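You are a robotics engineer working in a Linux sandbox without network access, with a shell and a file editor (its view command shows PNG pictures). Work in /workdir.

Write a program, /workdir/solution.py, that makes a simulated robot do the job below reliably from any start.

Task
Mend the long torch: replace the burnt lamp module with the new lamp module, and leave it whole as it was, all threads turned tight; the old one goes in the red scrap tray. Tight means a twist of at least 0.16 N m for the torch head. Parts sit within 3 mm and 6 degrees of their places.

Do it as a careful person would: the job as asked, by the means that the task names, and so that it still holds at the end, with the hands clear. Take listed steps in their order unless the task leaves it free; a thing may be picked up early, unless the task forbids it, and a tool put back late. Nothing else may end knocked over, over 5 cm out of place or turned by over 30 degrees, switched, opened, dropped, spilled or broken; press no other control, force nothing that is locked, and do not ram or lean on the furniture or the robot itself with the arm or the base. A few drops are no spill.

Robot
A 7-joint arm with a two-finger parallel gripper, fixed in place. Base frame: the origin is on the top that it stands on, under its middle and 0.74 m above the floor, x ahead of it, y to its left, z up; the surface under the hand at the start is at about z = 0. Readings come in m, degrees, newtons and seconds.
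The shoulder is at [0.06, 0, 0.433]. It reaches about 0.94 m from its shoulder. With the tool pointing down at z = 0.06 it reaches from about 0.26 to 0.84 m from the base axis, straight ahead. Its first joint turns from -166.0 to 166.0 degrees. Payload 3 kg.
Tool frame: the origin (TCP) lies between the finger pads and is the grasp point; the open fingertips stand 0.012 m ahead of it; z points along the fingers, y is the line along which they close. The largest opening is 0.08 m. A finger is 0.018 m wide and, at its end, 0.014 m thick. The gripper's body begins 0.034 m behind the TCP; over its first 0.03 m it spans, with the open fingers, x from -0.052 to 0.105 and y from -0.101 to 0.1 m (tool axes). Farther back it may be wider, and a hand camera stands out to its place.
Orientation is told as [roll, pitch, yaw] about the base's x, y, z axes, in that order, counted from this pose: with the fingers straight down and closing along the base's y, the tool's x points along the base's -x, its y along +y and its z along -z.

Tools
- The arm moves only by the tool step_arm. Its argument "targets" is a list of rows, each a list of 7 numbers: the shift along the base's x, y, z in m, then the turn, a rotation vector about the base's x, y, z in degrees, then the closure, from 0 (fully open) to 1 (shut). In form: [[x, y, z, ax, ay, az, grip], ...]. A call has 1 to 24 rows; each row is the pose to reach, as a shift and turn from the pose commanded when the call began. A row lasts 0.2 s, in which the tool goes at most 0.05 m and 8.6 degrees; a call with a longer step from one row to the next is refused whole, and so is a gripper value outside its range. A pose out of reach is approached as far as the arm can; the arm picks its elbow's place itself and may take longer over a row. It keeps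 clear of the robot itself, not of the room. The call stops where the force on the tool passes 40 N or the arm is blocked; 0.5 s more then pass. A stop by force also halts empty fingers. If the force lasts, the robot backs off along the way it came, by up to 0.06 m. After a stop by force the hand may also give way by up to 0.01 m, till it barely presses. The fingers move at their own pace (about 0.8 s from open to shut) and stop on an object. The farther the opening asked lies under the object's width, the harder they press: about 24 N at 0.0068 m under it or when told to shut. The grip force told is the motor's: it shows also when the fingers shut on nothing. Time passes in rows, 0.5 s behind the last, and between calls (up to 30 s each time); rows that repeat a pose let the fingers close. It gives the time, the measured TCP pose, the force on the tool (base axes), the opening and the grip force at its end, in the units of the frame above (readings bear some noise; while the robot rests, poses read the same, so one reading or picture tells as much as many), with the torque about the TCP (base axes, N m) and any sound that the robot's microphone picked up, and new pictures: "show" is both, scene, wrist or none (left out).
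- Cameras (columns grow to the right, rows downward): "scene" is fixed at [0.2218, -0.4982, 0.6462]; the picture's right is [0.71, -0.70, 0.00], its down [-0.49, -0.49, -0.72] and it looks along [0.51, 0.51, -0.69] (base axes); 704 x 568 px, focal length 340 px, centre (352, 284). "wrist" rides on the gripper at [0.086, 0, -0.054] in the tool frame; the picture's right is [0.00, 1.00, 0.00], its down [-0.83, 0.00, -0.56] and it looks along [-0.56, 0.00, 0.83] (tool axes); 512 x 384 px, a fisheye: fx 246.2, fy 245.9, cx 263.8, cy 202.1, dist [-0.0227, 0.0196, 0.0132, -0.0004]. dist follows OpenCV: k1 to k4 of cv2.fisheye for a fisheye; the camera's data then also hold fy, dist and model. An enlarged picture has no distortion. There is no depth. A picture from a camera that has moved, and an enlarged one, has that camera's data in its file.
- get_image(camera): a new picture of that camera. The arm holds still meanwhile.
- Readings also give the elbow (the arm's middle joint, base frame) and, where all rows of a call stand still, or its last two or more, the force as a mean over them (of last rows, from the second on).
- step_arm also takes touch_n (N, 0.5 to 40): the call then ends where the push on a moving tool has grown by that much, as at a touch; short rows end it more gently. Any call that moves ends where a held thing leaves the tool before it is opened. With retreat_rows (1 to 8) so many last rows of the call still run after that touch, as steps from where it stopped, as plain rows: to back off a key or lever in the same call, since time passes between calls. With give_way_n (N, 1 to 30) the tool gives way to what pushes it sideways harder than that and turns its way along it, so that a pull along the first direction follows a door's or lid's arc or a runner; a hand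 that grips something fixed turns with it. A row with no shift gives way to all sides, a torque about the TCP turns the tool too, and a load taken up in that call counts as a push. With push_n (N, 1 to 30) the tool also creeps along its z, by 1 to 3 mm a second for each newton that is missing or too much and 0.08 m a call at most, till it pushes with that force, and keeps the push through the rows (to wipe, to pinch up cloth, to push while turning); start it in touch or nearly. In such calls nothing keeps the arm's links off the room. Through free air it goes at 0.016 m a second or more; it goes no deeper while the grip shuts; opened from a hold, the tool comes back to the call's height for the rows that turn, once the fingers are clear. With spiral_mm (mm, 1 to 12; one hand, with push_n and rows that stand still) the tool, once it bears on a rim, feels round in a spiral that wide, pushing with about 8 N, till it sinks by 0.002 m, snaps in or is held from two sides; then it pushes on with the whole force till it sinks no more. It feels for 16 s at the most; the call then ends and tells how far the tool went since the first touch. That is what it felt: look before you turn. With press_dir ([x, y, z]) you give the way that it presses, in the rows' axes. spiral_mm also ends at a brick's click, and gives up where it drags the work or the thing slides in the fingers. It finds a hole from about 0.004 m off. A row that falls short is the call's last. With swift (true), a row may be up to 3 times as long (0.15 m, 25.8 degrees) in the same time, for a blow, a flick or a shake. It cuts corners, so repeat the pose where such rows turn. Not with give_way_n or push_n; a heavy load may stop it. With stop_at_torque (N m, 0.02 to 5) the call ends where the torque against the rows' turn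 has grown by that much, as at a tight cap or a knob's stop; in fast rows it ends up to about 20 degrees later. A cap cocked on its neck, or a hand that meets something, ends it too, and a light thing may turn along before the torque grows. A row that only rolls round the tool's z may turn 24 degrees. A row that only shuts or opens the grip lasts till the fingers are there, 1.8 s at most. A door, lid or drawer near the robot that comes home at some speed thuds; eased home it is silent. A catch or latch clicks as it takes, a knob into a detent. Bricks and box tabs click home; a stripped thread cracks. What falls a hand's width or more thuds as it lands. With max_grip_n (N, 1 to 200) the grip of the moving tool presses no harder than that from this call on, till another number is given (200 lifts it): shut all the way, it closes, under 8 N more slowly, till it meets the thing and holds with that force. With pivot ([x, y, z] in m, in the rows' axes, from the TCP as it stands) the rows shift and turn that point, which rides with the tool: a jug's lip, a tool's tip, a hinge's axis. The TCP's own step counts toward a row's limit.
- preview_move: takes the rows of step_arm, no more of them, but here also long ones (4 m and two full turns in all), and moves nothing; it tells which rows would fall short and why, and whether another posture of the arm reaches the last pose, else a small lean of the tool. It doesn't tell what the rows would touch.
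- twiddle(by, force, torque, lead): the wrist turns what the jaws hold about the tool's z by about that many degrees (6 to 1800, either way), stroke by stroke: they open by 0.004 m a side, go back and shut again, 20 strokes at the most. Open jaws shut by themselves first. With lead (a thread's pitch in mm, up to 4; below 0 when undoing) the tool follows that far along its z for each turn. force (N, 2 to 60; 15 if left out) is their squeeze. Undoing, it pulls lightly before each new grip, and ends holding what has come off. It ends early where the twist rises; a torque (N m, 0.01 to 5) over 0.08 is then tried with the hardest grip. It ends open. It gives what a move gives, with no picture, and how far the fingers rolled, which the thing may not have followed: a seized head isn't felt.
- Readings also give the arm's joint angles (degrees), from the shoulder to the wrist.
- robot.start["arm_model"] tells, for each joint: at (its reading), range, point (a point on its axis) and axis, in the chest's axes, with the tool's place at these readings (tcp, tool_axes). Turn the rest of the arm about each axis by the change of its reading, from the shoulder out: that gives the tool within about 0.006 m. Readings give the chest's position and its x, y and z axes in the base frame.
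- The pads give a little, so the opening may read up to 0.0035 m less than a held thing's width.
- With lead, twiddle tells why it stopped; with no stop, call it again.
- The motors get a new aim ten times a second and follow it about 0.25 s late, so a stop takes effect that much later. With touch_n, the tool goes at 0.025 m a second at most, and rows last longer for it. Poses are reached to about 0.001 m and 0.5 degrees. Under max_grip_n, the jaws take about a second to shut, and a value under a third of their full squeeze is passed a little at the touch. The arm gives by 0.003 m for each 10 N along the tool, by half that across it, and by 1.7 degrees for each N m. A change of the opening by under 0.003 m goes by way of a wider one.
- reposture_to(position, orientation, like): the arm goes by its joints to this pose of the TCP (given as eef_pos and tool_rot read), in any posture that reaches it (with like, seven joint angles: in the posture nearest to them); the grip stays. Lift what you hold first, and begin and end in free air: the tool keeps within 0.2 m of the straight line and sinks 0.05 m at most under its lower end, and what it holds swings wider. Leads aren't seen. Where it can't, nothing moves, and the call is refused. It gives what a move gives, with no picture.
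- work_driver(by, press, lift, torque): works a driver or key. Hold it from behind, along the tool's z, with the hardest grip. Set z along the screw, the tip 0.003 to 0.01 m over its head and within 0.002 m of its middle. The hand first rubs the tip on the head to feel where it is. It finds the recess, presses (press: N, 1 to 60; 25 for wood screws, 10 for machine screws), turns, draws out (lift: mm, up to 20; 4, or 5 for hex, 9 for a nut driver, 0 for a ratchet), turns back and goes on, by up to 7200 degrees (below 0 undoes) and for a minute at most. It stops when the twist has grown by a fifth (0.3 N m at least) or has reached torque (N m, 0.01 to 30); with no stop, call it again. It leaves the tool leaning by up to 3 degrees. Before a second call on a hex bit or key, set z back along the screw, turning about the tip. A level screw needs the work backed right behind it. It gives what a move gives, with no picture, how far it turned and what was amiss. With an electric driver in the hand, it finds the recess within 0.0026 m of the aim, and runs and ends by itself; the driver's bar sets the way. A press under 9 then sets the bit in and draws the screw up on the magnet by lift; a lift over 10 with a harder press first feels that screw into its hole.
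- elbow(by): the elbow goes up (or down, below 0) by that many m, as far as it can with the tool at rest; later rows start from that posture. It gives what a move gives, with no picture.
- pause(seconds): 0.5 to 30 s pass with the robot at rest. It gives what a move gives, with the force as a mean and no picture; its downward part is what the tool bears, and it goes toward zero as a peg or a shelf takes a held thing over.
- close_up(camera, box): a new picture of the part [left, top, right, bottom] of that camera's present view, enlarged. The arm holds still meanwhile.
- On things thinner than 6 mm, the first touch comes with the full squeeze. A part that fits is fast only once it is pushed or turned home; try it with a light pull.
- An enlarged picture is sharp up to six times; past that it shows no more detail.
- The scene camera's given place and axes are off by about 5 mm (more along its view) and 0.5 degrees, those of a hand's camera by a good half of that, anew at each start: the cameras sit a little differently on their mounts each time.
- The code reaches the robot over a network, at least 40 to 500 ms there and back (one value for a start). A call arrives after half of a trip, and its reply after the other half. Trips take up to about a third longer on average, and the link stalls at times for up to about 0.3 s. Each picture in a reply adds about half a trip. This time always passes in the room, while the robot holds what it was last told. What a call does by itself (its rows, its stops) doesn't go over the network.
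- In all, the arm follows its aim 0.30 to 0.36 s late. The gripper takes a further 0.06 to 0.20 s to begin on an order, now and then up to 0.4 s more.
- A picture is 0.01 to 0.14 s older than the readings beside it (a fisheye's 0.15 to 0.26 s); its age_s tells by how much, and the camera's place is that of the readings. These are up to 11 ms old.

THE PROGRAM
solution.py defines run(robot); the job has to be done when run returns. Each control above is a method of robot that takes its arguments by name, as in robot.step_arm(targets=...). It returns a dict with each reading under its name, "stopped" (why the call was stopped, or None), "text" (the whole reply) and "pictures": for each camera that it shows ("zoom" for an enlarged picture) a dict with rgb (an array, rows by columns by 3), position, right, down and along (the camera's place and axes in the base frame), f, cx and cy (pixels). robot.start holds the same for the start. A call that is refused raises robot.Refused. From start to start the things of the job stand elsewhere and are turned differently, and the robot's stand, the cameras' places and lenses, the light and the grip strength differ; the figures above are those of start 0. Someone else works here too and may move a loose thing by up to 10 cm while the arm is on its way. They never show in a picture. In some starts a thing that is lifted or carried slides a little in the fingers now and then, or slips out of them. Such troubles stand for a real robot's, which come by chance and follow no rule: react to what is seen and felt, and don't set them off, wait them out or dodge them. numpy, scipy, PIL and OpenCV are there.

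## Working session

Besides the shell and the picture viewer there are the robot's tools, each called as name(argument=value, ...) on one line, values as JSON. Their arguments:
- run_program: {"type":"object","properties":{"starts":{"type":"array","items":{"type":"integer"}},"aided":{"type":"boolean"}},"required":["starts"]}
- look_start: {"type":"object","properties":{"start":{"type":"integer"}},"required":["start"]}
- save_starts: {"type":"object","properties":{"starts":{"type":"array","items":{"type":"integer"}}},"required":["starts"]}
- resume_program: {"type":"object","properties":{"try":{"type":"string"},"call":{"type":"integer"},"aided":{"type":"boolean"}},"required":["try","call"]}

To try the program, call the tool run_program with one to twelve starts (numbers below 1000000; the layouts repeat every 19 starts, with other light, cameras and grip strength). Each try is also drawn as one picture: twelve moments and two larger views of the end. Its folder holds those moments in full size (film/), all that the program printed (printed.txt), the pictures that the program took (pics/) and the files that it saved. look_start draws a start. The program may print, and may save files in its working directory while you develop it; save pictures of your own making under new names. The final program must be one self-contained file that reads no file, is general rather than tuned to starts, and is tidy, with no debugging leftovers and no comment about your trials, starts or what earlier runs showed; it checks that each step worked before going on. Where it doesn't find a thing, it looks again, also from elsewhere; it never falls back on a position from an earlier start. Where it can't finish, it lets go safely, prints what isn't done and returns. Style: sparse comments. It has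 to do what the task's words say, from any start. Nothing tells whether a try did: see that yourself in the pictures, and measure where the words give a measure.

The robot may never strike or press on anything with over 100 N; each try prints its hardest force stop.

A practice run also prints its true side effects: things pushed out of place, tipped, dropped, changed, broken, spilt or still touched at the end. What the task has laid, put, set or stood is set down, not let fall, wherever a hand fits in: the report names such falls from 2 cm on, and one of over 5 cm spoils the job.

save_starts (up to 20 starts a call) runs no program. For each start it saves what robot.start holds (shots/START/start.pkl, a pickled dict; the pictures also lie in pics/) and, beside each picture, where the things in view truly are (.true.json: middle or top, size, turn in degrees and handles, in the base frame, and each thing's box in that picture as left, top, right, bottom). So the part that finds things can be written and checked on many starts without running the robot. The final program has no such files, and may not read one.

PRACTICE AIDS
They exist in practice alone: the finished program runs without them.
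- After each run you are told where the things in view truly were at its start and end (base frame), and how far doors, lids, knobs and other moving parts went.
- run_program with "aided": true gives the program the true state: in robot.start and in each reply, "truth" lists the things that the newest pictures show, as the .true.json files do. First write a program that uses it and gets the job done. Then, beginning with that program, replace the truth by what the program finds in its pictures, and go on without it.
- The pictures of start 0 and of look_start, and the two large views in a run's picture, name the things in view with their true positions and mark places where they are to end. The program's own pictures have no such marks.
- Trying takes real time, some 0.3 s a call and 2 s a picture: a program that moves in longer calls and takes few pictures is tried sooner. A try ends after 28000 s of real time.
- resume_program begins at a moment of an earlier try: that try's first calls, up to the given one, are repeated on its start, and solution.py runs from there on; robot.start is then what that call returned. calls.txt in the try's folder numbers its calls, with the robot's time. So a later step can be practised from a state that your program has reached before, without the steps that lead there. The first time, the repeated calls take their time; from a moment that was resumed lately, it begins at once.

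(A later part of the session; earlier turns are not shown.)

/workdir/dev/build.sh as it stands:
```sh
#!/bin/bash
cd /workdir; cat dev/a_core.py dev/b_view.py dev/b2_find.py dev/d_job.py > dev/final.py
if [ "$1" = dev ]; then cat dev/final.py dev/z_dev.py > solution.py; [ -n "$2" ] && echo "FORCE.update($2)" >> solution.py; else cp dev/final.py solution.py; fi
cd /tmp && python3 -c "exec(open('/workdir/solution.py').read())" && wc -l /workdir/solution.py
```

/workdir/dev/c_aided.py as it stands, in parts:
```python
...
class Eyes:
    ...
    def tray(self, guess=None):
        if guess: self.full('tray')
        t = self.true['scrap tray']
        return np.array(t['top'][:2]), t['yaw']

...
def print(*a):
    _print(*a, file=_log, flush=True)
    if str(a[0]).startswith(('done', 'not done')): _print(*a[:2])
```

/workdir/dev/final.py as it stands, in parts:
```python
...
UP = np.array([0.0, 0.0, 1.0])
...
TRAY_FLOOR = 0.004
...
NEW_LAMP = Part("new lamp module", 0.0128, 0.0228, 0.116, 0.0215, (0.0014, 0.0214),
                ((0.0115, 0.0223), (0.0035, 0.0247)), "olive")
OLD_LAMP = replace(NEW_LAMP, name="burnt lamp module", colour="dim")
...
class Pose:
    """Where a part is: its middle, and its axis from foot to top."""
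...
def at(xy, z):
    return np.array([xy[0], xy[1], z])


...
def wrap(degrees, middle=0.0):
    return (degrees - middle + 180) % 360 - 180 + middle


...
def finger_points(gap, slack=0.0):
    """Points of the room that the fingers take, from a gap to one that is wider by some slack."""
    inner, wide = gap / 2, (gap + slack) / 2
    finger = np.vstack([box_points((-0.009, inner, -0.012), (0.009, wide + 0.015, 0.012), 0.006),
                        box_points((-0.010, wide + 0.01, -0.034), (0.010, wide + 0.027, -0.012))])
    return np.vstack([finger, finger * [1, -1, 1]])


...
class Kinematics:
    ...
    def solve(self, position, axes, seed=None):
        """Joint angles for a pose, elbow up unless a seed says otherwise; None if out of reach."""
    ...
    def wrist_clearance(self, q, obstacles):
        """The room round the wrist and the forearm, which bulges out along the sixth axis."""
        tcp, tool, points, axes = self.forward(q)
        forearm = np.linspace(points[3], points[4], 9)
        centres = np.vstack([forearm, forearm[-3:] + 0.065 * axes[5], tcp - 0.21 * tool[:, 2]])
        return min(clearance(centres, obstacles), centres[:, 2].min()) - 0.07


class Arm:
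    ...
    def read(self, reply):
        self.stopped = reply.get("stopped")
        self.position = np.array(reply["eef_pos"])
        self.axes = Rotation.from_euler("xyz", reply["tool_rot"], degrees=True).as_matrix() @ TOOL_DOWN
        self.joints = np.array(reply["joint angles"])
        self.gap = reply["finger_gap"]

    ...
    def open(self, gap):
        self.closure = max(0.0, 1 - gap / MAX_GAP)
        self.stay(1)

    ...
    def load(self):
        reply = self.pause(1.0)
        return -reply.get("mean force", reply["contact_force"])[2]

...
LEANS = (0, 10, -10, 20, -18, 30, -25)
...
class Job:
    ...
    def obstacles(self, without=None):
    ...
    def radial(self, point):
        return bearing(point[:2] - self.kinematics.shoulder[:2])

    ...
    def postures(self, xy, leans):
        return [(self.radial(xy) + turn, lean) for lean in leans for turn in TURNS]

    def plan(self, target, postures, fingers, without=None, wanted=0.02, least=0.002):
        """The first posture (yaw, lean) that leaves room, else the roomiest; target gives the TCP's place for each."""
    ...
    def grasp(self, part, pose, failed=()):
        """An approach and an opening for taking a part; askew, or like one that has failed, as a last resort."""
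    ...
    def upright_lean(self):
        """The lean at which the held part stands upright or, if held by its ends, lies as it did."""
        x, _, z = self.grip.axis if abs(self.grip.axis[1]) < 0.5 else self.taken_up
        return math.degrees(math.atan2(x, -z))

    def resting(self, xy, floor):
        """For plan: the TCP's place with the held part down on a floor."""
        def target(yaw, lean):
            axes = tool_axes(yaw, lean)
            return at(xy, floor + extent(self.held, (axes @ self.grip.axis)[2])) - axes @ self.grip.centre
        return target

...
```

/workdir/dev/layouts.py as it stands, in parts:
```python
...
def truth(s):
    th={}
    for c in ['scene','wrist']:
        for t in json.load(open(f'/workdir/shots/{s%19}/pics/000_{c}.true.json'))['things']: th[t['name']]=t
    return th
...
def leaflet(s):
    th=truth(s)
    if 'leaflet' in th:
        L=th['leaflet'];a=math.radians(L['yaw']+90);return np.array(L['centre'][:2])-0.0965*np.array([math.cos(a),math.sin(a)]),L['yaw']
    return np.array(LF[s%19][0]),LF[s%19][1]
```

```bash
cd /workdir && cat dev/layouts.py; cat > dev/t_cmp.py <<'E'
import sys,pickle,json,time
exec(open(sys.argv[1]).read());exec(open('/workdir/dev/layouts.py').read())
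K=Kinematics(pickle.load(open('/workdir/shots/0/start.pkl','rb')))
for s in range(19):
    th=truth(s);T=np.array(th['torch head']['centre']);M=np.array(th['lamp module']['centre'])
    j=Job.__new__(Job); j.torch=T[:2]; j.holder_angle=th['torch head']['yaw']; j.leaflet=leaflet(s); j.wall=None
    j.tray=(np.array(th['scrap tray']['top'])[:2],th['scrap tray']['yaw']); j.kinematics=K; j.places={}
    out=[]
    w,g=j.grasp(NEW_LAMP,Pose(at(M,0.0114),UP)); out.append(f'new {wrap(w.yaw-j.radial(M),45):.0f}/{w.lean}/{w.slanted} wc {K.wrist_clearance(K.solve(w.point,w.axes),j.obstacles()):.3f}')
    j.held=OLD_LAMP; j.grip=Pose(np.array([0,0,0.010]),-UP); xy=j.tray[0]
    leans = sorted(LEANS, key=lambda lean: abs(wrap(4 * (lean - j.upright_lean()))))
    w=j.plan(j.resting(xy, TRAY_FLOOR), j.postures(xy, leans), finger_points(0.025, 0.014)); out.append(f'tray {wrap(w.yaw-j.radial(xy),45):.0f}/{w.lean}/{w.slanted} wc {K.wrist_clearance(K.solve(w.point,w.axes),j.obstacles()):.3f}')
    print(s,*out)
E
python3 dev/t_cmp.py /tmp/final_before.py > /tmp/c0.txt & python3 dev/t_cmp.py dev/final.py > /tmp/c1.txt; wait; paste /tmp/c0.txt /tmp/c1.txt
```

```text
import json,numpy as np,math
def truth(s):
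    th={}
    for c in ['scene','wrist']:
        for t in json.load(open(f'/workdir/shots/{s%19}/pics/000_{c}.true.json'))['things']: th[t['name']]=t
    return th
LF={6:([.433,.475],0),11:([.597,-.08],-46.3),12:([.39,-.295],-92.3),8:([.371,-.237],-92.4),1:([.459,.422],-5),0:([.183,.407],4),3:([.495,.424],-1.4),17:([.33,.35],0)}
def leaflet(s):
    th=truth(s)
    if 'leaflet' in th:
        L=th['leaflet'];a=math.radians(L['yaw']+90);return np.array(L['centre'][:2])-0.0965*np.array([math.cos(a),math.sin(a)]),L['yaw']
    return np.array(LF[s%19][0]),LF[s%19][1]
0 new 30/0/False wc 0.085 tray 65/0/False wc 0.084	0 new 30/0/False wc 0.047 tray 65/0/False wc 0.067
1 new 30/0/False wc 0.134 tray 25/0/False wc 0.058	1 new 30/0/False wc 0.120 tray 25/0/False wc 0.044
2 new -95/20/False wc 0.060 tray 30/0/False wc 0.100	2 new -95/20/False wc 0.060 tray 30/0/False wc 0.088
3 new 30/0/False wc 0.092 tray 60/0/False wc 0.070	3 new 30/0/False wc 0.085 tray 60/0/False wc 0.070
4 new 50/0/False wc 0.076 tray 30/0/False wc 0.086	4 new 50/0/False wc 0.061 tray 30/0/False wc 0.048
5 new 180/0/False wc 0.060 tray -25/0/False wc 0.081	5 new 180/0/False wc 0.060 tray -25/0/False wc 0.047
6 new 30/-25/True wc 0.090 tray 55/0/False wc 0.129	6 new 30/-25/True wc 0.090 tray 55/0/False wc 0.108
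7 new 30/0/False wc 0.054 tray 50/0/False wc 0.115	7 new 30/0/False wc 0.039 tray 50/0/False wc 0.067
8 new 35/10/False wc 0.080 tray 30/0/False wc 0.041	8 new 35/10/False wc 0.074 tray 30/0/False wc 0.041
9 new 45/0/False wc 0.034 tray 30/0/False wc 0.077	9 new 45/0/False wc 0.034 tray 30/0/False wc 0.045
10 new 45/20/True wc 0.044 tray 50/0/False wc 0.120	10 new 45/20/True wc 0.044 tray 50/0/False wc 0.080
11 new 80/10/False wc 0.044 tray -50/0/False wc 0.043	11 new 80/10/False wc 0.044 tray -50/0/False wc 0.043
12 new 15/0/False wc 0.036 tray 30/0/False wc 0.088	12 new 15/0/False wc 0.034 tray 30/0/False wc 0.073
13 new 55/0/False wc 0.034 tray 20/0/False wc 0.108	13 new 55/0/False wc 0.034 tray 20/0/False wc 0.081
14 new 30/0/False wc 0.104 tray 60/0/False wc 0.110	14 new 30/0/False wc 0.068 tray 60/0/False wc 0.070
15 new 85/30/False wc 0.018 tray -100/10/False wc 0.052	15 new 85/30/False wc 0.018 tray -100/10/False wc 0.052
16 new 30/0/False wc 0.134 tray 80/0/False wc 0.050	16 new 30/0/False wc 0.111 tray 80/0/False wc 0.050
17 new 25/0/False wc 0.043 tray 30/0/False wc 0.134	17 new 25/0/False wc 0.034 tray 30/0/False wc 0.113
18 new 30/0/False wc 0.042 tray -30/0/False wc 0.118	18 new 30/0/False wc 0.042 tray -30/0/False wc 0.079
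```

```bash
cd /workdir/runs && timeout 560 python3 ../dev/t_gr.py 022_start134 022_start137 022_start138 022_start139 022_start140 022_start142 022_start143 021_start133 021_start136 2>&1 | cut -c1-200
```

```text
22/134 torch hea [410.9, 115.8, 24.3] t90 d-173 SAME 0.3s
22/134 torch hea [454.4, 133.0, 24.3] t90 d159 SAME 0.1s
22/134 reflector [408.5, 171.9, 18.7] t90 d-24 SAME 0.0s
22/134 new lamp  [563.0, 118.5, 12.8] t90 d8 SAME 0.1s
22/137 reflector [263.6, -289.2, 18.7] t90 d131 turn -6 lean 10 slanted False gap 0.061 -> turn 174 lean -18 slanted False gap 0.061 0.7s
22/137 reflector [217.5, -272.2, 18.7] t90 d-163 SAME 0.1s
22/137 new lamp  [601.3, -135.0, 12.8] t90 d-14 SAME 0.0s
22/138 burnt lam [139.8, 494.7, 11.4] t0 d0 turn 110 lean 0 slanted False gap 0.042 -> turn -60 lean 20 slanted False gap 0.037 5.0s
22/138 new lamp  [57.5, 283.0, 11.4] t0 d0 SAME 17.3s
22/138 new lamp  [11.6, 338.8, 11.4] t180 d-180 SAME 11.1s
22/138 new lamp  [136.9, 378.8, 11.4] t180 d-180 SAME 0.3s
22/138 new lamp  [249.5, 319.6, 12.8] t90 d-52 turn 68 lean -25 slanted False gap 0.042 -> turn 69 lean -25 slanted False gap 0.042 0.0s
22/138 reflector [27.3, 505.0, 14.0] t0 d0 SAME 6.7s
22/139 torch hea [325.2, 321.4, 27.5] t0 d0 SAME 0.3s
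22/139 new lamp  [417.4, 186.6, 11.4] t0 d0 SAME 0.0s
22/139 new lamp  [450.2, 49.1, 12.8] t90 d-113 SAME 0.0s
22/139 reflector [624.8, 330.5, 18.7] t90 d0 SAME 0.3s
22/139 reflector [367.3, 175.1, 18.7] t90 d153 SAME 0.1s
22/140 reflector [448.4, 21.9, 14.0] t0 d0 SAME 2.5s
22/140 new lamp  [598.1, -86.2, 11.4] t180 d-180 SAME 1.8s
22/140 new lamp  [362.7, 187.3, 12.8] t90 d86 SAME 0.1s
22/140 new lamp  [362.6, 187.4, 12.8] t90 d86 SAME 0.1s
22/140 new lamp  [622.5, -100.3, 11.4] t180 d-180 SAME 1.6s
22/140 new lamp  [361.9, 186.5, 12.8] t90 d85 turn 54 lean 45 slanted False gap 0.042 -> turn 53 lean 45 slanted False gap 0.042 0.1s
22/140 new lamp  [362.0, 186.5, 12.8] t90 d85 turn 54 lean 45 slanted False gap 0.042 -> turn 53 lean 45 slanted False gap 0.042 0.1s
22/140 new lamp  [622.5, -99.4, 11.4] t180 d-180 SAME 1.4s
22/140 new lamp  [368.3, 186.7, 12.8] t90 d86 SAME 0.1s
22/140 new lamp  [368.2, 186.6, 12.8] t90 d86 SAME 0.1s
22/140 new lamp  [623.4, -100.5, 11.4] t180 d-180 SAME 1.6s
22/140 new lamp  [624.2, -100.2, 11.4] t180 d-180 SAME 1.4s
22/140 new lamp  [369.2, 185.6, 12.8] t90 d86 SAME 0.1s
22/140 new lamp  [369.2, 185.2, 12.8] t90 d86 SAME 0.1s
22/140 new lamp  [623.3, -100.8, 11.4] t180 d-180 SAME 1.3s
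22/142 torch hea [288.7, 221.2, 24.3] t90 d-107 SAME 2.1s
22/142 torch hea [382.9, 6.6, 24.3] t90 d58 SAME 0.1s
22/142 new lamp  [547.6, 99.4, 16.8] t90 d153 turn 45 lean 0 slanted False gap 0.042 -> turn -45 lean 0 slanted False gap 0.042 4.1s
22/142 new lamp  [383.5, 219.2, 132.2] t31 d-132 SAME 0.4s
22/142 reflector [287.5, 303.9, 14.0] t0 d0 SAME 0.1s
22/143 reflector [37.9, 398.8, 14.0] t180 d-180 SAME 0.5s
22/143 reflector [76.1, 376.1, 18.7] t90 d6 turn 99 lean -25 slanted False gap 0.061 -> turn 98 lean -25 slanted False gap 0.061 0.1s
22/143 new lamp  [233.1, 449.0, 12.8] t90 d103 SAME 11.8s
21/133 torch hea [303.5, 211.9, 24.3] t90 d-64 SAME 0.1s
21/136 torch hea [516.5, 295.9, 24.3] t90 d-63 SAME 0.0s
21/136 torch hea [230.4, 254.7, 27.5] t0 d0 turn 115 lean 0 slanted False gap 0.073 -> turn 25 lean 10 slanted False gap 0.073 2.1s
```

```bash
cd /workdir && tail -1 runs/022_start140/solution.py; dev/build.sh dev "$(tail -1 runs/022_start140/solution.py | sed 's/^FORCE.update(//; s/)$//')"; tail -1 solution.py | cut -c1-200
```

```text
FORCE.update({137:[(REFLECTOR,'out',0,62),(NEW_LAMP,'in',0,58)],134:[(HEAD,'out',0,55),(REFLECTOR,'out',0,62),(NEW_LAMP,'in',0,58)],138:[(OLD_LAMP,'out',0.7,10),(NEW_LAMP,'in',0.9,0),(REFLECTOR,'in',0.8,0)],139:[(HEAD,'out',0.2,0),(NEW_LAMP,'in',0.7,10),(REFLECTOR,'in',0.5,0)],140:[(REFLECTOR,'out',0.3,0),(NEW_LAMP,'in',0.6,-10),(HEAD,'in',0.7,0)],141:[(OLD_LAMP,'out',0.6,0),(NEW_LAMP,'in',0.4,20),(HEAD,'in',0.9,10)],142:[(HEAD,'out',0.6,10),(OLD_LAMP,'out',0.9,0),(NEW_LAMP,'in',0.05,0)],143:[(REFLECTOR,'out',0.95,0),(NEW_LAMP,'in',0.8,15),(REFLECTOR,'in',0.05,10)]}); ASKEW.update({137:{REFLECTOR:(45,20),NEW_LAMP:(45,-18)},134:{HEAD:(35,20),REFLECTOR:(60,0),NEW_LAMP:(35,0)}})
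1646 /workdir/solution.py
FORCE.update({137:[(REFLECTOR,'out',0,62),(NEW_LAMP,'in',0,58)],134:[(HEAD,'out',0,55),(REFLECTOR,'out',0,62),(NEW_LAMP,'in',0,58)],138:[(OLD_LAMP,'out',0.7,10),(NEW_LAMP,'in',0.9,0),(REFLECTOR,'in',0
```

run_program(starts=[140,143,137,139], aided=true)

```text
start 140: the program ran to its end; ended at 871 s after 473 calls; force stops 0; side effects: none; picture: runs/024_start140/film.png
truly, at the start (base frame, m): lamp module middle [0.615, -0.15, 0.012], turned 52.0 degrees; reflector middle [0.498, -0.045, 0.146], turned -45.0 degrees; torch head middle [0.498, -0.045, 0.14], turned -45.0 degrees; burnt lamp module middle [0.498, -0.045, 0.128], turned -45.0 degrees; scrap tray top [0.488, -0.234, 0.004], turned -37.0 degrees; red scrap tray middle [0.488, -0.234, 0.011], turned -37.0 degrees; long torch body middle [0.498, -0.045, 0.066], turned -45.0 degrees
truly, at the end (base frame, m): lamp module middle [0.498, -0.046, 0.128], turned 51.0 degrees; reflector middle [0.498, -0.046, 0.146], turned 139.0 degrees; torch head middle [0.498, -0.045, 0.14], turned -106.0 degrees; burnt lamp module middle [0.488, -0.231, 0.016], turned -45.0 degrees; scrap tray top [0.488, -0.234, 0.004], turned -37.0 degrees; long torch body middle [0.498, -0.045, 0.066], turned -47.0 degrees; leaflet middle [0.681, 0.09, 0.133], turned -37.0 degrees; red scrap tray middle [0.488, -0.234, 0.011], turned -37.0 degrees
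The torch is mended.

start 143: the program ran to its end; ended at 1112 s after 563 calls; force stops 0; side effects: none; picture: runs/024_start143/film.png
truly, at the start (base frame, m): lamp module middle [0.282, 0.387, 0.012], turned 12.0 degrees; reflector middle [0.234, 0.32, 0.146], turned 0.0 degrees; torch head middle [0.234, 0.32, 0.14], turned 0.0 degrees; burnt lamp module middle [0.234, 0.32, 0.128], turned 0.0 degrees; scrap tray top [0.466, 0.298, 0.004], turned -154.0 degrees; long torch body middle [0.234, 0.32, 0.066], turned 0.0 degrees; leaflet middle [0.275, 0.561, 0.133], turned -4.0 degrees; red scrap tray middle [0.466, 0.298, 0.011], turned -154.0 degrees
truly, at the end (base frame, m): lamp module middle [0.234, 0.32, 0.128], turned -99.0 degrees; reflector middle [0.234, 0.32, 0.146], turned -110.0 degrees; torch head middle [0.234, 0.32, 0.14], turned -13.0 degrees; burnt lamp module middle [0.469, 0.298, 0.016], turned -2.0 degrees; scrap tray top [0.466, 0.298, 0.004], turned -154.0 degrees; long torch body middle [0.234, 0.32, 0.066], turned -4.0 degrees; leaflet middle [0.275, 0.562, 0.133], turned -4.0 degrees; red scrap tray middle [0.466, 0.298, 0.011], turned -154.0 degrees
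The torch is mended.

start 137: the program ran to its end; ended at 824 s after 407 calls; force stops 0; side effects: none; picture: runs/024_start137/film.png
truly, at the start (base frame, m): lamp module middle [0.546, -0.133, 0.012], turned -171.0 degrees; reflector middle [0.356, -0.045, 0.146], turned -45.0 degrees; torch head middle [0.356, -0.045, 0.14], turned -45.0 degrees; burnt lamp module middle [0.356, -0.045, 0.128], turned -45.0 degrees; scrap tray top [0.359, -0.21, 0.004], turned 63.0 degrees; leaflet middle [0.445, 0.139, 0.133], turned -40.0 degrees; long torch body middle [0.356, -0.045, 0.066], turned -45.0 degrees
truly, at the end (base frame, m): lamp module middle [0.356, -0.045, 0.128], turned 16.0 degrees; reflector middle [0.356, -0.046, 0.146], turned -89.0 degrees; torch head middle [0.356, -0.045, 0.14], turned -77.0 degrees; burnt lamp module middle [0.358, -0.211, 0.016], turned -69.0 degrees; scrap tray top [0.359, -0.21, 0.004], turned 63.0 degrees; long torch body middle [0.356, -0.045, 0.066], turned -48.0 degrees; leaflet middle [0.445, 0.139, 0.133], turned -40.0 degrees; red scrap tray middle [0.359, -0.21, 0.011], turned 63.0 degrees
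The torch is mended.

start 139: the program ran to its end; ended at 846 s after 445 calls; force stops 0; side effects: none; picture: runs/024_start139/film.png
truly, at the start (base frame, m): lamp module middle [0.446, 0.248, 0.012], turned -48.0 degrees; reflector middle [0.434, 0.32, 0.146], turned 0.0 degrees; torch head middle [0.434, 0.32, 0.14], turned 0.0 degrees; burnt lamp module middle [0.434, 0.32, 0.128], turned 0.0 degrees; scrap tray top [0.712, 0.351, 0.004], turned 23.0 degrees; long torch body middle [0.434, 0.32, 0.066], turned 0.0 degrees; leaflet middle [0.427, 0.565, 0.133], turned -1.0 degrees; red scrap tray middle [0.712, 0.351, 0.011], turned 23.0 degrees
truly, at the end (base frame, m): lamp module middle [0.435, 0.32, 0.128], turned 58.0 degrees; reflector middle [0.435, 0.32, 0.146], turned 155.0 degrees; torch head middle [0.434, 0.32, 0.14], turned -98.0 degrees; burnt lamp module middle [0.707, 0.346, 0.016], turned 16.0 degrees; scrap tray top [0.712, 0.351, 0.004], turned 23.0 degrees; long torch body middle [0.434, 0.32, 0.066], turned -2.0 degrees; leaflet middle [0.427, 0.565, 0.133], turned -1.0 degrees; red scrap tray middle [0.712, 0.351, 0.011], turned 23.0 degrees
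The torch is mended.
```

```bash
cd /workdir; for s in 140 143 137 139; do echo "== $s"; grep -E "FORCED|ASKEW|FOUND|inspected True|put on|stop: .*(blocked|passed)|grasp|close .* False|twist 0.[2-9]|REFUSED|Trace|set down" runs/024_start$s/log.txt | cut -c1-150; done
```

```text
== 140
54s   inspected True [615.1, -149.7, 11.4] tilt 0 dir 0 true [0.615, -0.15, 0.012] tilt 0 yaw 52.0
144s set down True [402.5, -100.0] lean -0
144s grasp reflector turn 30 lean 0.0 slanted False gap 0.061
172s FORCED DROP reflector [436.8, 26.1]
210s   inspected True [363.7, 37.8, 14.0] tilt 180 dir -180 true [0.363, 0.038, 0.014] tilt 180 yaw 147.0
210s FOUND reflector [363.7, 37.8, 14.0] tilt 180 dir -180 true [0.363, 0.038, 0.014] tilt 180 yaw 147.0
210s grasp reflector turn 55 lean 45 slanted False gap 0.061
289s   inspected True [367.7, 55.7, 18.7] tilt 90 dir 71 true [0.368, 0.056, 0.018] tilt 90 yaw 161.0
289s set down True [375.2, 57.8] lean -25
289s grasp reflector turn 61 lean 45 slanted False gap 0.061
331s set down True [375.2, 57.8] lean -25
331s grasp burnt lamp module turn 30 lean 0.0 slanted False gap 0.042
366s set down True [487.3, -231.8] lean 0
366s grasp new lamp module turn 30 lean 0 slanted False gap 0.042
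390s FORCED DROP new lamp module [568.2, -107.8]
431s   inspected True [657.0, -29.9, 11.4] tilt 180 dir -180 true [0.658, -0.029, 0.016] tilt 30 yaw 68.0
431s FOUND new lamp module [657.0, -29.9, 11.4] tilt 180 dir -180 true [0.658, -0.029, 0.016] tilt 30 yaw 68.0
431s grasp new lamp module turn 50 lean -25 slanted False gap 0.042
456s   inspected True [658.3, -28.4, 14.8] tilt 36 dir -122 true [0.658, -0.029, 0.016] tilt 30 yaw 68.0
456s grasp new lamp module turn 49 lean -18 slanted False gap 0.042
497s put on neck True
497s grasp reflector turn 30 lean 0 slanted False gap 0.061
532s put on new lamp module True
532s grasp torch head turn 30 lean 0 slanted False gap 0.073
556s FORCED DROP torch head [431.3, -83.9]
605s   inspected True [414.8, -34.1, 24.3] tilt 90 dir 109 true [0.415, -0.034, 0.025] tilt 90 yaw 19.0
605s FOUND torch head [414.8, -34.1, 24.3] tilt 90 dir 109 true [0.415, -0.034, 0.025] tilt 90 yaw 19.0
605s grasp torch head turn 126 lean 10 slanted False gap 0.073
700s   inspected True [361.7, 46.4, 24.3] tilt 90 dir 75 true [0.362, 0.047, 0.025] tilt 90 yaw -15.0
700s set down True [358.9, 34.5] lean -25
700s put on reflector False
700s grasp torch head turn 66 lean 45 slanted False gap 0.073
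742s set down True [402.2, -100.5] lean -25
742s put on reflector False
742s grasp torch head turn 30 lean 0 slanted False gap 0.073
848s   twist 0.24
852s   twist 0.20
860s   twist 0.26
864s   twist 0.30
868s put on reflector True
== 143
60s   inspected True [281.5, 387.3, 11.4] tilt 0 dir 0 true [0.282, 0.387, 0.012] tilt 0 yaw 12.0
158s set down True [301.7, 203.0] lean -0
158s grasp reflector turn 30 lean 0.0 slanted False gap 0.061
192s FORCED DROP reflector [227.6, 321.1]
498s   inspected True [-5.0, 351.7, 18.7] tilt 90 dir -4 true [-0.005, 0.352, 0.019] tilt 90 yaw 86.0
498s FOUND reflector [-5.0, 351.7, 18.7] tilt 90 dir -4 true [-0.005, 0.352, 0.019] tilt 90 yaw 86.0
498s grasp reflector turn 75 lean -25 slanted False gap 0.061
534s set down True [99.2, 320.0] lean 45
534s grasp burnt lamp module turn 30 lean 0.0 slanted False gap 0.042
572s set down True [468.9, 299.0] lean 0
572s grasp new lamp module turn 45 lean 20 slanted False gap 0.042
603s FORCED DROP new lamp module [272.0, 373.8]
681s   inspected True [17.4, 295.6, 12.8] tilt 90 dir 126 true [0.016, 0.297, 0.013] tilt 90 yaw -144.0
681s FOUND new lamp module [17.4, 295.6, 12.8] tilt 90 dir 126 true [0.016, 0.297, 0.013] tilt 90 yaw -144.0
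681s grasp new lamp module turn 28 lean 45 slanted False gap 0.042
729s set down True [-10.1, 408.9] lean -25
729s put on neck False
729s grasp new lamp module turn 25 lean 0 slanted False gap 0.042
764s put on neck True
764s grasp reflector turn 45 lean 20 slanted False gap 0.061
802s FORCED DROP reflector [227.8, 319.7]
874s   inspected True [-118.6, 445.9, 18.7] tilt 90 dir 40 true [-0.119, 0.446, 0.019] tilt 90 yaw -50.0
874s FOUND reflector [-118.6, 445.9, 18.7] tilt 90 dir 40 true [-0.119, 0.446, 0.019] tilt 90 yaw -50.0
874s grasp reflector turn 108 lean -25 slanted False gap 0.061
918s set down True [99.2, 320.0] lean 45
918s put on new lamp module False
918s grasp reflector turn 45 lean 20 slanted False gap 0.061
968s put on new lamp module True
968s grasp torch head turn 30 lean 0 slanted False gap 0.073
1086s   twist 0.20
1090s   twist 0.24
1095s   twist 0.26
1100s   twist 0.26
1105s   twist 0.27
1108s put on reflector True
== 137
70s   inspected True [546.3, -133.3, 11.4] tilt 0 dir 0 true [0.546, -0.133, 0.012] tilt 0 yaw -171.0
174s set down True [486.5, -270.3] lean 0
174s grasp reflector turn 30 lean 0.0 slanted False gap 0.061
221s FORCED TIP reflector [225.7, -269.9]
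267s   inspected True [233.2, -252.5, 14.0] tilt 0 dir 0 true [0.233, -0.253, 0.014] tilt 0 yaw -144.0
267s FOUND reflector [233.2, -252.5, 14.0] tilt 0 dir 0 true [0.233, -0.253, 0.014] tilt 0 yaw -144.0
267s grasp reflector turn 30 lean 0 slanted False gap 0.061
311s set down True [226.5, -270.3] lean 0
311s grasp burnt lamp module turn 30 lean 0.0 slanted False gap 0.042
356s set down True [358.7, -210.9] lean 0
356s grasp new lamp module turn 45 lean 0 slanted False gap 0.042
391s FORCED TIP new lamp module [546.3, -133.3]
464s   inspected True [554.2, -140.0, 12.8] tilt 90 dir -18 true [0.556, -0.14, 0.013] tilt 90 yaw 72.0
464s FOUND new lamp module [554.2, -140.0, 12.8] tilt 90 dir -18 true [0.556, -0.14, 0.013] tilt 90 yaw 72.0
464s ASKEW new lamp module 45 -18
533s   inspected True [602.4, -134.8, 12.8] tilt 90 dir -88 true [0.603, -0.136, 0.013] tilt 90 yaw 2.0
533s set down True [600.8, -134.1] lean -18
533s put on neck False
533s grasp new lamp module turn 106 lean -25 slanted False gap 0.042
577s set down True [581.6, -175.2] lean 45
577s put on neck False
577s grasp new lamp module turn 30 lean 0 slanted False gap 0.042
619s put on neck True
619s grasp reflector turn 30 lean 0 slanted False gap 0.061
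667s put on new lamp module True
667s grasp torch head turn 30 lean 0 slanted False gap 0.073
814s   twist 0.29
820s put on reflector True
== 139
57s   inspected True [446.1, 247.7, 11.4] tilt 0 dir 0 true [0.446, 0.248, 0.012] tilt 0 yaw -48.0
144s FORCED DROP torch head [326.4, 319.4]
191s   inspected True [327.7, 361.8, 24.3] tilt 90 dir 88 true [0.328, 0.362, 0.025] tilt 90 yaw -2.0
191s FOUND torch head [327.7, 361.8, 24.3] tilt 90 dir 88 true [0.328, 0.362, 0.025] tilt 90 yaw -2.0
191s grasp torch head turn 46 lean 10 slanted False gap 0.073
271s   inspected True [295.2, 366.9, 24.3] tilt 90 dir -162 true [0.295, 0.367, 0.025] tilt 90 yaw 108.0
271s set down True [307.1, 366.2] lean -25
271s grasp torch head turn -39 lean -18 slanted False gap 0.073
306s set down True [299.0, 320.0] lean 45
306s grasp reflector turn 30 lean 0.0 slanted False gap 0.061
344s set down True [550.9, 387.5] lean 0
344s grasp burnt lamp module turn 30 lean 0.0 slanted False gap 0.042
377s set down True [707.8, 346.3] lean 0
377s grasp new lamp module turn 30 lean -25 slanted True gap 0.042
414s FORCED DROP new lamp module [442.5, 269.4]
485s   inspected True [430.6, 112.2, 12.8] tilt 90 dir -94 true [0.43, 0.111, 0.013] tilt 90 yaw -4.0
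485s FOUND new lamp module [430.6, 112.2, 12.8] tilt 90 dir -94 true [0.43, 0.111, 0.013] tilt 90 yaw -4.0
485s grasp new lamp module turn 69 lean -25 slanted False gap 0.042
546s set down True [354.0, 181.5] lean 45
546s put on neck False
546s grasp new lamp module turn 30 lean 0 slanted False gap 0.042
586s put on neck True
586s grasp reflector turn 30 lean 0 slanted False gap 0.061
611s FORCED DROP reflector [492.6, 353.1]
653s   inspected True [679.5, 407.1, 14.0] tilt 0 dir 0 true [0.68, 0.407, 0.014] tilt 0 yaw -172.0
653s FOUND reflector [679.5, 407.1, 14.0] tilt 0 dir 0 true [0.68, 0.407, 0.014] tilt 0 yaw -172.0
653s grasp reflector turn 80 lean 0 slanted False gap 0.061
693s put on new lamp module True
693s grasp torch head turn 0 lean 0 slanted False gap 0.073
811s   twist 0.23
815s   twist 0.25
820s   twist 0.21
833s   twist 0.25
838s   twist 0.30
842s put on reflector True
```

```bash
cd /workdir && dev/build.sh && awk 'length>120' dev/final.py; python3 -m pyflakes solution.py 2>&1 | head; cat dev/b_view.py; grep -nE "print\(|open\(|pickle|time\." solution.py | grep -v "arm.open\|def open"
```

```text
1534 /workdir/solution.py
python3.13: No module named pyflakes


# ---------------------------------------------------------------- pictures

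class View:
    """A picture with its camera; the hand camera is placed by the tool's pose and its mount."""

    def __init__(self, picture, tool=None, mount=None):
        self.picture, self.tool, self.maps = picture, tool, {}
        self.rgb = picture["rgb"].astype(np.float32)
        if tool is None:
            self.origin = np.array(picture["position"])
            self.axes = np.array([picture[key] for key in ("right", "down", "along")]).T
        else:
            self.place(mount)

    def place(self, mount):
        position, axes = self.tool
        self.origin = position + axes @ mount[:3]
        self.axes = axes @ Rotation.from_rotvec(mount[3:]).as_matrix()

    def project(self, points):
        x, y, z = np.moveaxis(((points - self.origin) @ self.axes).astype(np.float32), -1, 0)
        camera = self.picture
        if "dist" in camera:
            off_axis = np.hypot(x, y) + 1e-9
            angle = np.minimum(np.arctan2(off_axis, z), 1.5)
            scale = angle * np.polyval([*camera["dist"][::-1], 1], angle ** 2) / off_axis
        else:
            scale = 1 / np.maximum(z, 1e-3)
        return np.stack([camera["cx"] + camera["f"] * scale * x,
                         camera["cy"] + camera.get("fy", camera["f"]) * scale * y], -1).astype(np.float32)

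    def sample(self, image, pixels, beyond=0.0):
        """An image's values at rows of pixels."""
        return cv2.remap(image, pixels, None, cv2.INTER_LINEAR, borderValue=(beyond,) * 4)

    def edges(self, spread):
        """Sharp edges, as vectors at twice their angle, nearly free of the light's strength."""
        if spread not in self.maps:
            image = blur(np.log(self.rgb + 14), 1.0)
            dx, dy = cv2.Sobel(image, -1, 1, 0, scale=1 / 8), cv2.Sobel(image, -1, 0, 1, scale=1 / 8)
            strength = np.sqrt((dx * dx + dy * dy).sum(2)) + 1e-6
            field = np.stack([(dy * dy - dx * dx).sum(2), -2 * (dx * dy).sum(2)], -1) / strength[..., None] ** 2
            field *= np.tanh(0.6 * strength / (blur(strength, 4) + 0.02))[..., None]
            self.maps[spread] = blur(field, spread) * math.hypot(1, spread / 1.6)
        return self.maps[spread]

    def follows(self, points, tangents, spread):
        """How well the picture's edges run along curves: up to 1 at each point."""
        pixels = self.project(points)
        x, y = np.moveaxis(unit(self.project(points + 0.0005 * tangents) - pixels), -1, 0)
        field = self.sample(self.edges(spread), pixels)
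        return field[..., 0] * (x * x - y * y) + field[..., 1] * 2 * x * y

    @cached_property
    def colours(self):
        """Maps of warmth and, from 0 to 1, of a few kinds of colour, judged against the table's wood."""
        red, green, blue = np.moveaxis(np.log(blur(self.rgb, 0.7) + 6), -1, 0)
        warmth = red - blue
        wooden = (red - green > 0.08) & (red - green < 0.4) & (warmth > 0.28) & (warmth < 0.9) & (green > 3.5)
        wood_warmth, wood_light = (np.median(warmth[wooden]), np.median(green[wooden])) if wooden.any() else (0.45, 4.6)
        dim, grey = ramp(wood_light - green, 0.45, 0.8), ramp(wood_warmth - warmth, 0.06, 0.18)
        maps = {"warmth": warmth,
                "olive": ramp(2 * green - red - blue, 0.22, 0.45),
                "dim": dim,
                "dark": dim * ramp(-warmth, -0.8, -0.6),
                "red": ramp(red - green - np.maximum(green - blue, 0.1), 0.15, 0.4),
                "grey": grey,
                "pale": grey * ramp(green - wood_light, -0.8, -0.5)}
        for image in maps.values():
            image[self.hidden()] = np.nan
        return maps

    def colour(self, name, points):
        """A kind of colour at rows of points; not a number where they are not in the picture."""
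        return self.sample(self.colours[name], self.project(points), np.nan)

    def sees(self, point, obstacles=()):
        ray = point + np.arange(0.03, 0.3, 0.01)[:, None] * unit(self.origin - point)
        return np.isfinite(self.colour("red", point[None, None])).all() and all(d(ray).min() > 0 for d in obstacles)

    def hidden(self):
        """The pixels that show the hand, or nothing."""
        camera, mask = self.picture, np.zeros(self.rgb.shape[:2], bool)
        if "dist" in camera:
            rows, columns = np.indices(mask.shape)
            mask |= np.hypot(columns - camera["cx"], rows - camera["cy"]) > 1.04 * camera["f"]
        if self.tool is not None:
            position, axes = self.tool
            mask[max(0, int(self.project(position + axes @ [0.009, 0, 0.014])[1])):] = True
        return mask

    def pixels_per_metre(self, point):
        return self.picture["f"] / np.linalg.norm(point - self.origin)

    def spread(self, tolerance, point):
        return max(0.7, round(tolerance * self.pixels_per_metre(point) * 2) / 2)


def blur(image, sigma):
    return cv2.GaussianBlur(image, (0, 0), sigma)


def grid(*ranges):
    return np.stack(np.meshgrid(*ranges, indexing="ij"), -1).reshape(-1, len(ranges))


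def scores(score, candidates):
    return np.concatenate([score(candidates[i:i + 2000]) for i in range(0, len(candidates), 2000)])


def climb(score, start, steps, halvings=4):
    """Walks uphill from a start; gives the place reached and its score."""
    moves = grid(*[(0, -1, 1)] * len(steps))
    moves = moves[abs(moves).sum(1) <= (3 if len(steps) <= 3 else 2)] * steps
    for _ in range(60):
        values = score(start + moves)
        start = start + moves[values.argmax()]
        if values.argmax() == 0:
            moves, halvings = moves / 2, halvings - 1
            if halvings < 0:
                break
    return start, float(values.max())


def contour(part, centres, axes, eye, count):
    """Points, tangents and weights of the lines that an eye sees on a part, for many poses at once."""
    sight = eye - centres
    above = (sight * axes).sum(-1, keepdims=True)
    toward = sight - above * axes
    distance = np.linalg.norm(toward, axis=-1, keepdims=True)
    toward, axes = unit(toward)[:, None], axes[:, None]
    aside, shares = np.cross(axes, toward), (np.arange(count) + 0.5) / count * 2 - 1
    limb = np.arccos(np.minimum(part.radius / distance, 1))
    points, tangents, weights = [], [], []

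    def add(radius, height, angle, weight, straight=False):
        cos, sin = np.cos(angle)[..., None], np.sin(angle)[..., None]
        points.append(centres[:, None] + radius * (cos * toward + sin * aside) + height * axes)
        tangents.append(np.broadcast_to(axes if straight else cos * aside - sin * toward, points[-1].shape))
        weights.append(np.broadcast_to(weight, points[-1].shape[:2]))

    for radius, height in [*((part.radius, height) for height in part.rims), *part.rings]:
        height -= part.height / 2
        faces_eye = (abs(height) > part.height / 2 - 0.002) & (above * np.sign(height) > abs(height) + 0.05 * distance)
        arc = np.where(faces_eye, np.pi, limb)
        add(radius, height, arc * shares, arc * radius * (faces_eye | (radius > 0.98 * part.radius)))
    for side in (-1, 1):
        add(part.radius, shares[::2, None] * part.height / 2, side * limb,
            part.height * distance / np.hypot(distance, above), straight=True)
    return np.hstack(points), np.hstack(tangents), np.hstack(weights)


def likeness(part, views, centres, axes, tolerance):
    """How well a part's lines lie on edges, within about a tolerance in metres."""
    total = 0
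    for view in views:
        spread = view.spread(tolerance, centres.mean(0))
        points, tangents, weights = contour(part, centres, axes, view.origin, 24 if spread > 2 else 60)
        total += (view.follows(points, tangents, spread) * weights).sum(1) / weights.sum(1)
    return total / len(views)
1531:        print("The torch is mended.")
1533:        print(f"Stopped, because {failure}. Not done: {'; '.join(job.to_do)}.")
```

```bash
cd /workdir && python3 - <<'E'
import ast,re
src=open('solution.py').read(); t=ast.parse(src)
defs=[n.name for n in ast.walk(t) if isinstance(n,(ast.FunctionDef,ast.ClassDef))]+[x.id for n in t.body if isinstance(n,ast.Assign) for tt in n.targets for x in ast.walk(tt) if isinstance(x,ast.Name)]
print([d for d in defs if len(re.findall(r'\b'+d+r'\b',src))<2])
for f in ast.walk(t):
    if isinstance(f,ast.FunctionDef):
        st={x.id for x in ast.walk(f) if isinstance(x,ast.Name) and isinstance(x.ctx,ast.Store)}|{a.arg for a in f.args.args}
        ld={x.id for x in ast.walk(f) if isinstance(x,ast.Name) and isinstance(x.ctx,ast.Load)}
        u=st-ld-{'_','self'}
        if u: print(f.name,u)
E
cp dev/final.py dev/final_025.py; mkdir -p dev/v025; cp dev/a_core.py dev/b_view.py dev/b2_find.py dev/d_job.py dev/v025/; cmp solution.py dev/final.py
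```

```text
['__post_init__']
```

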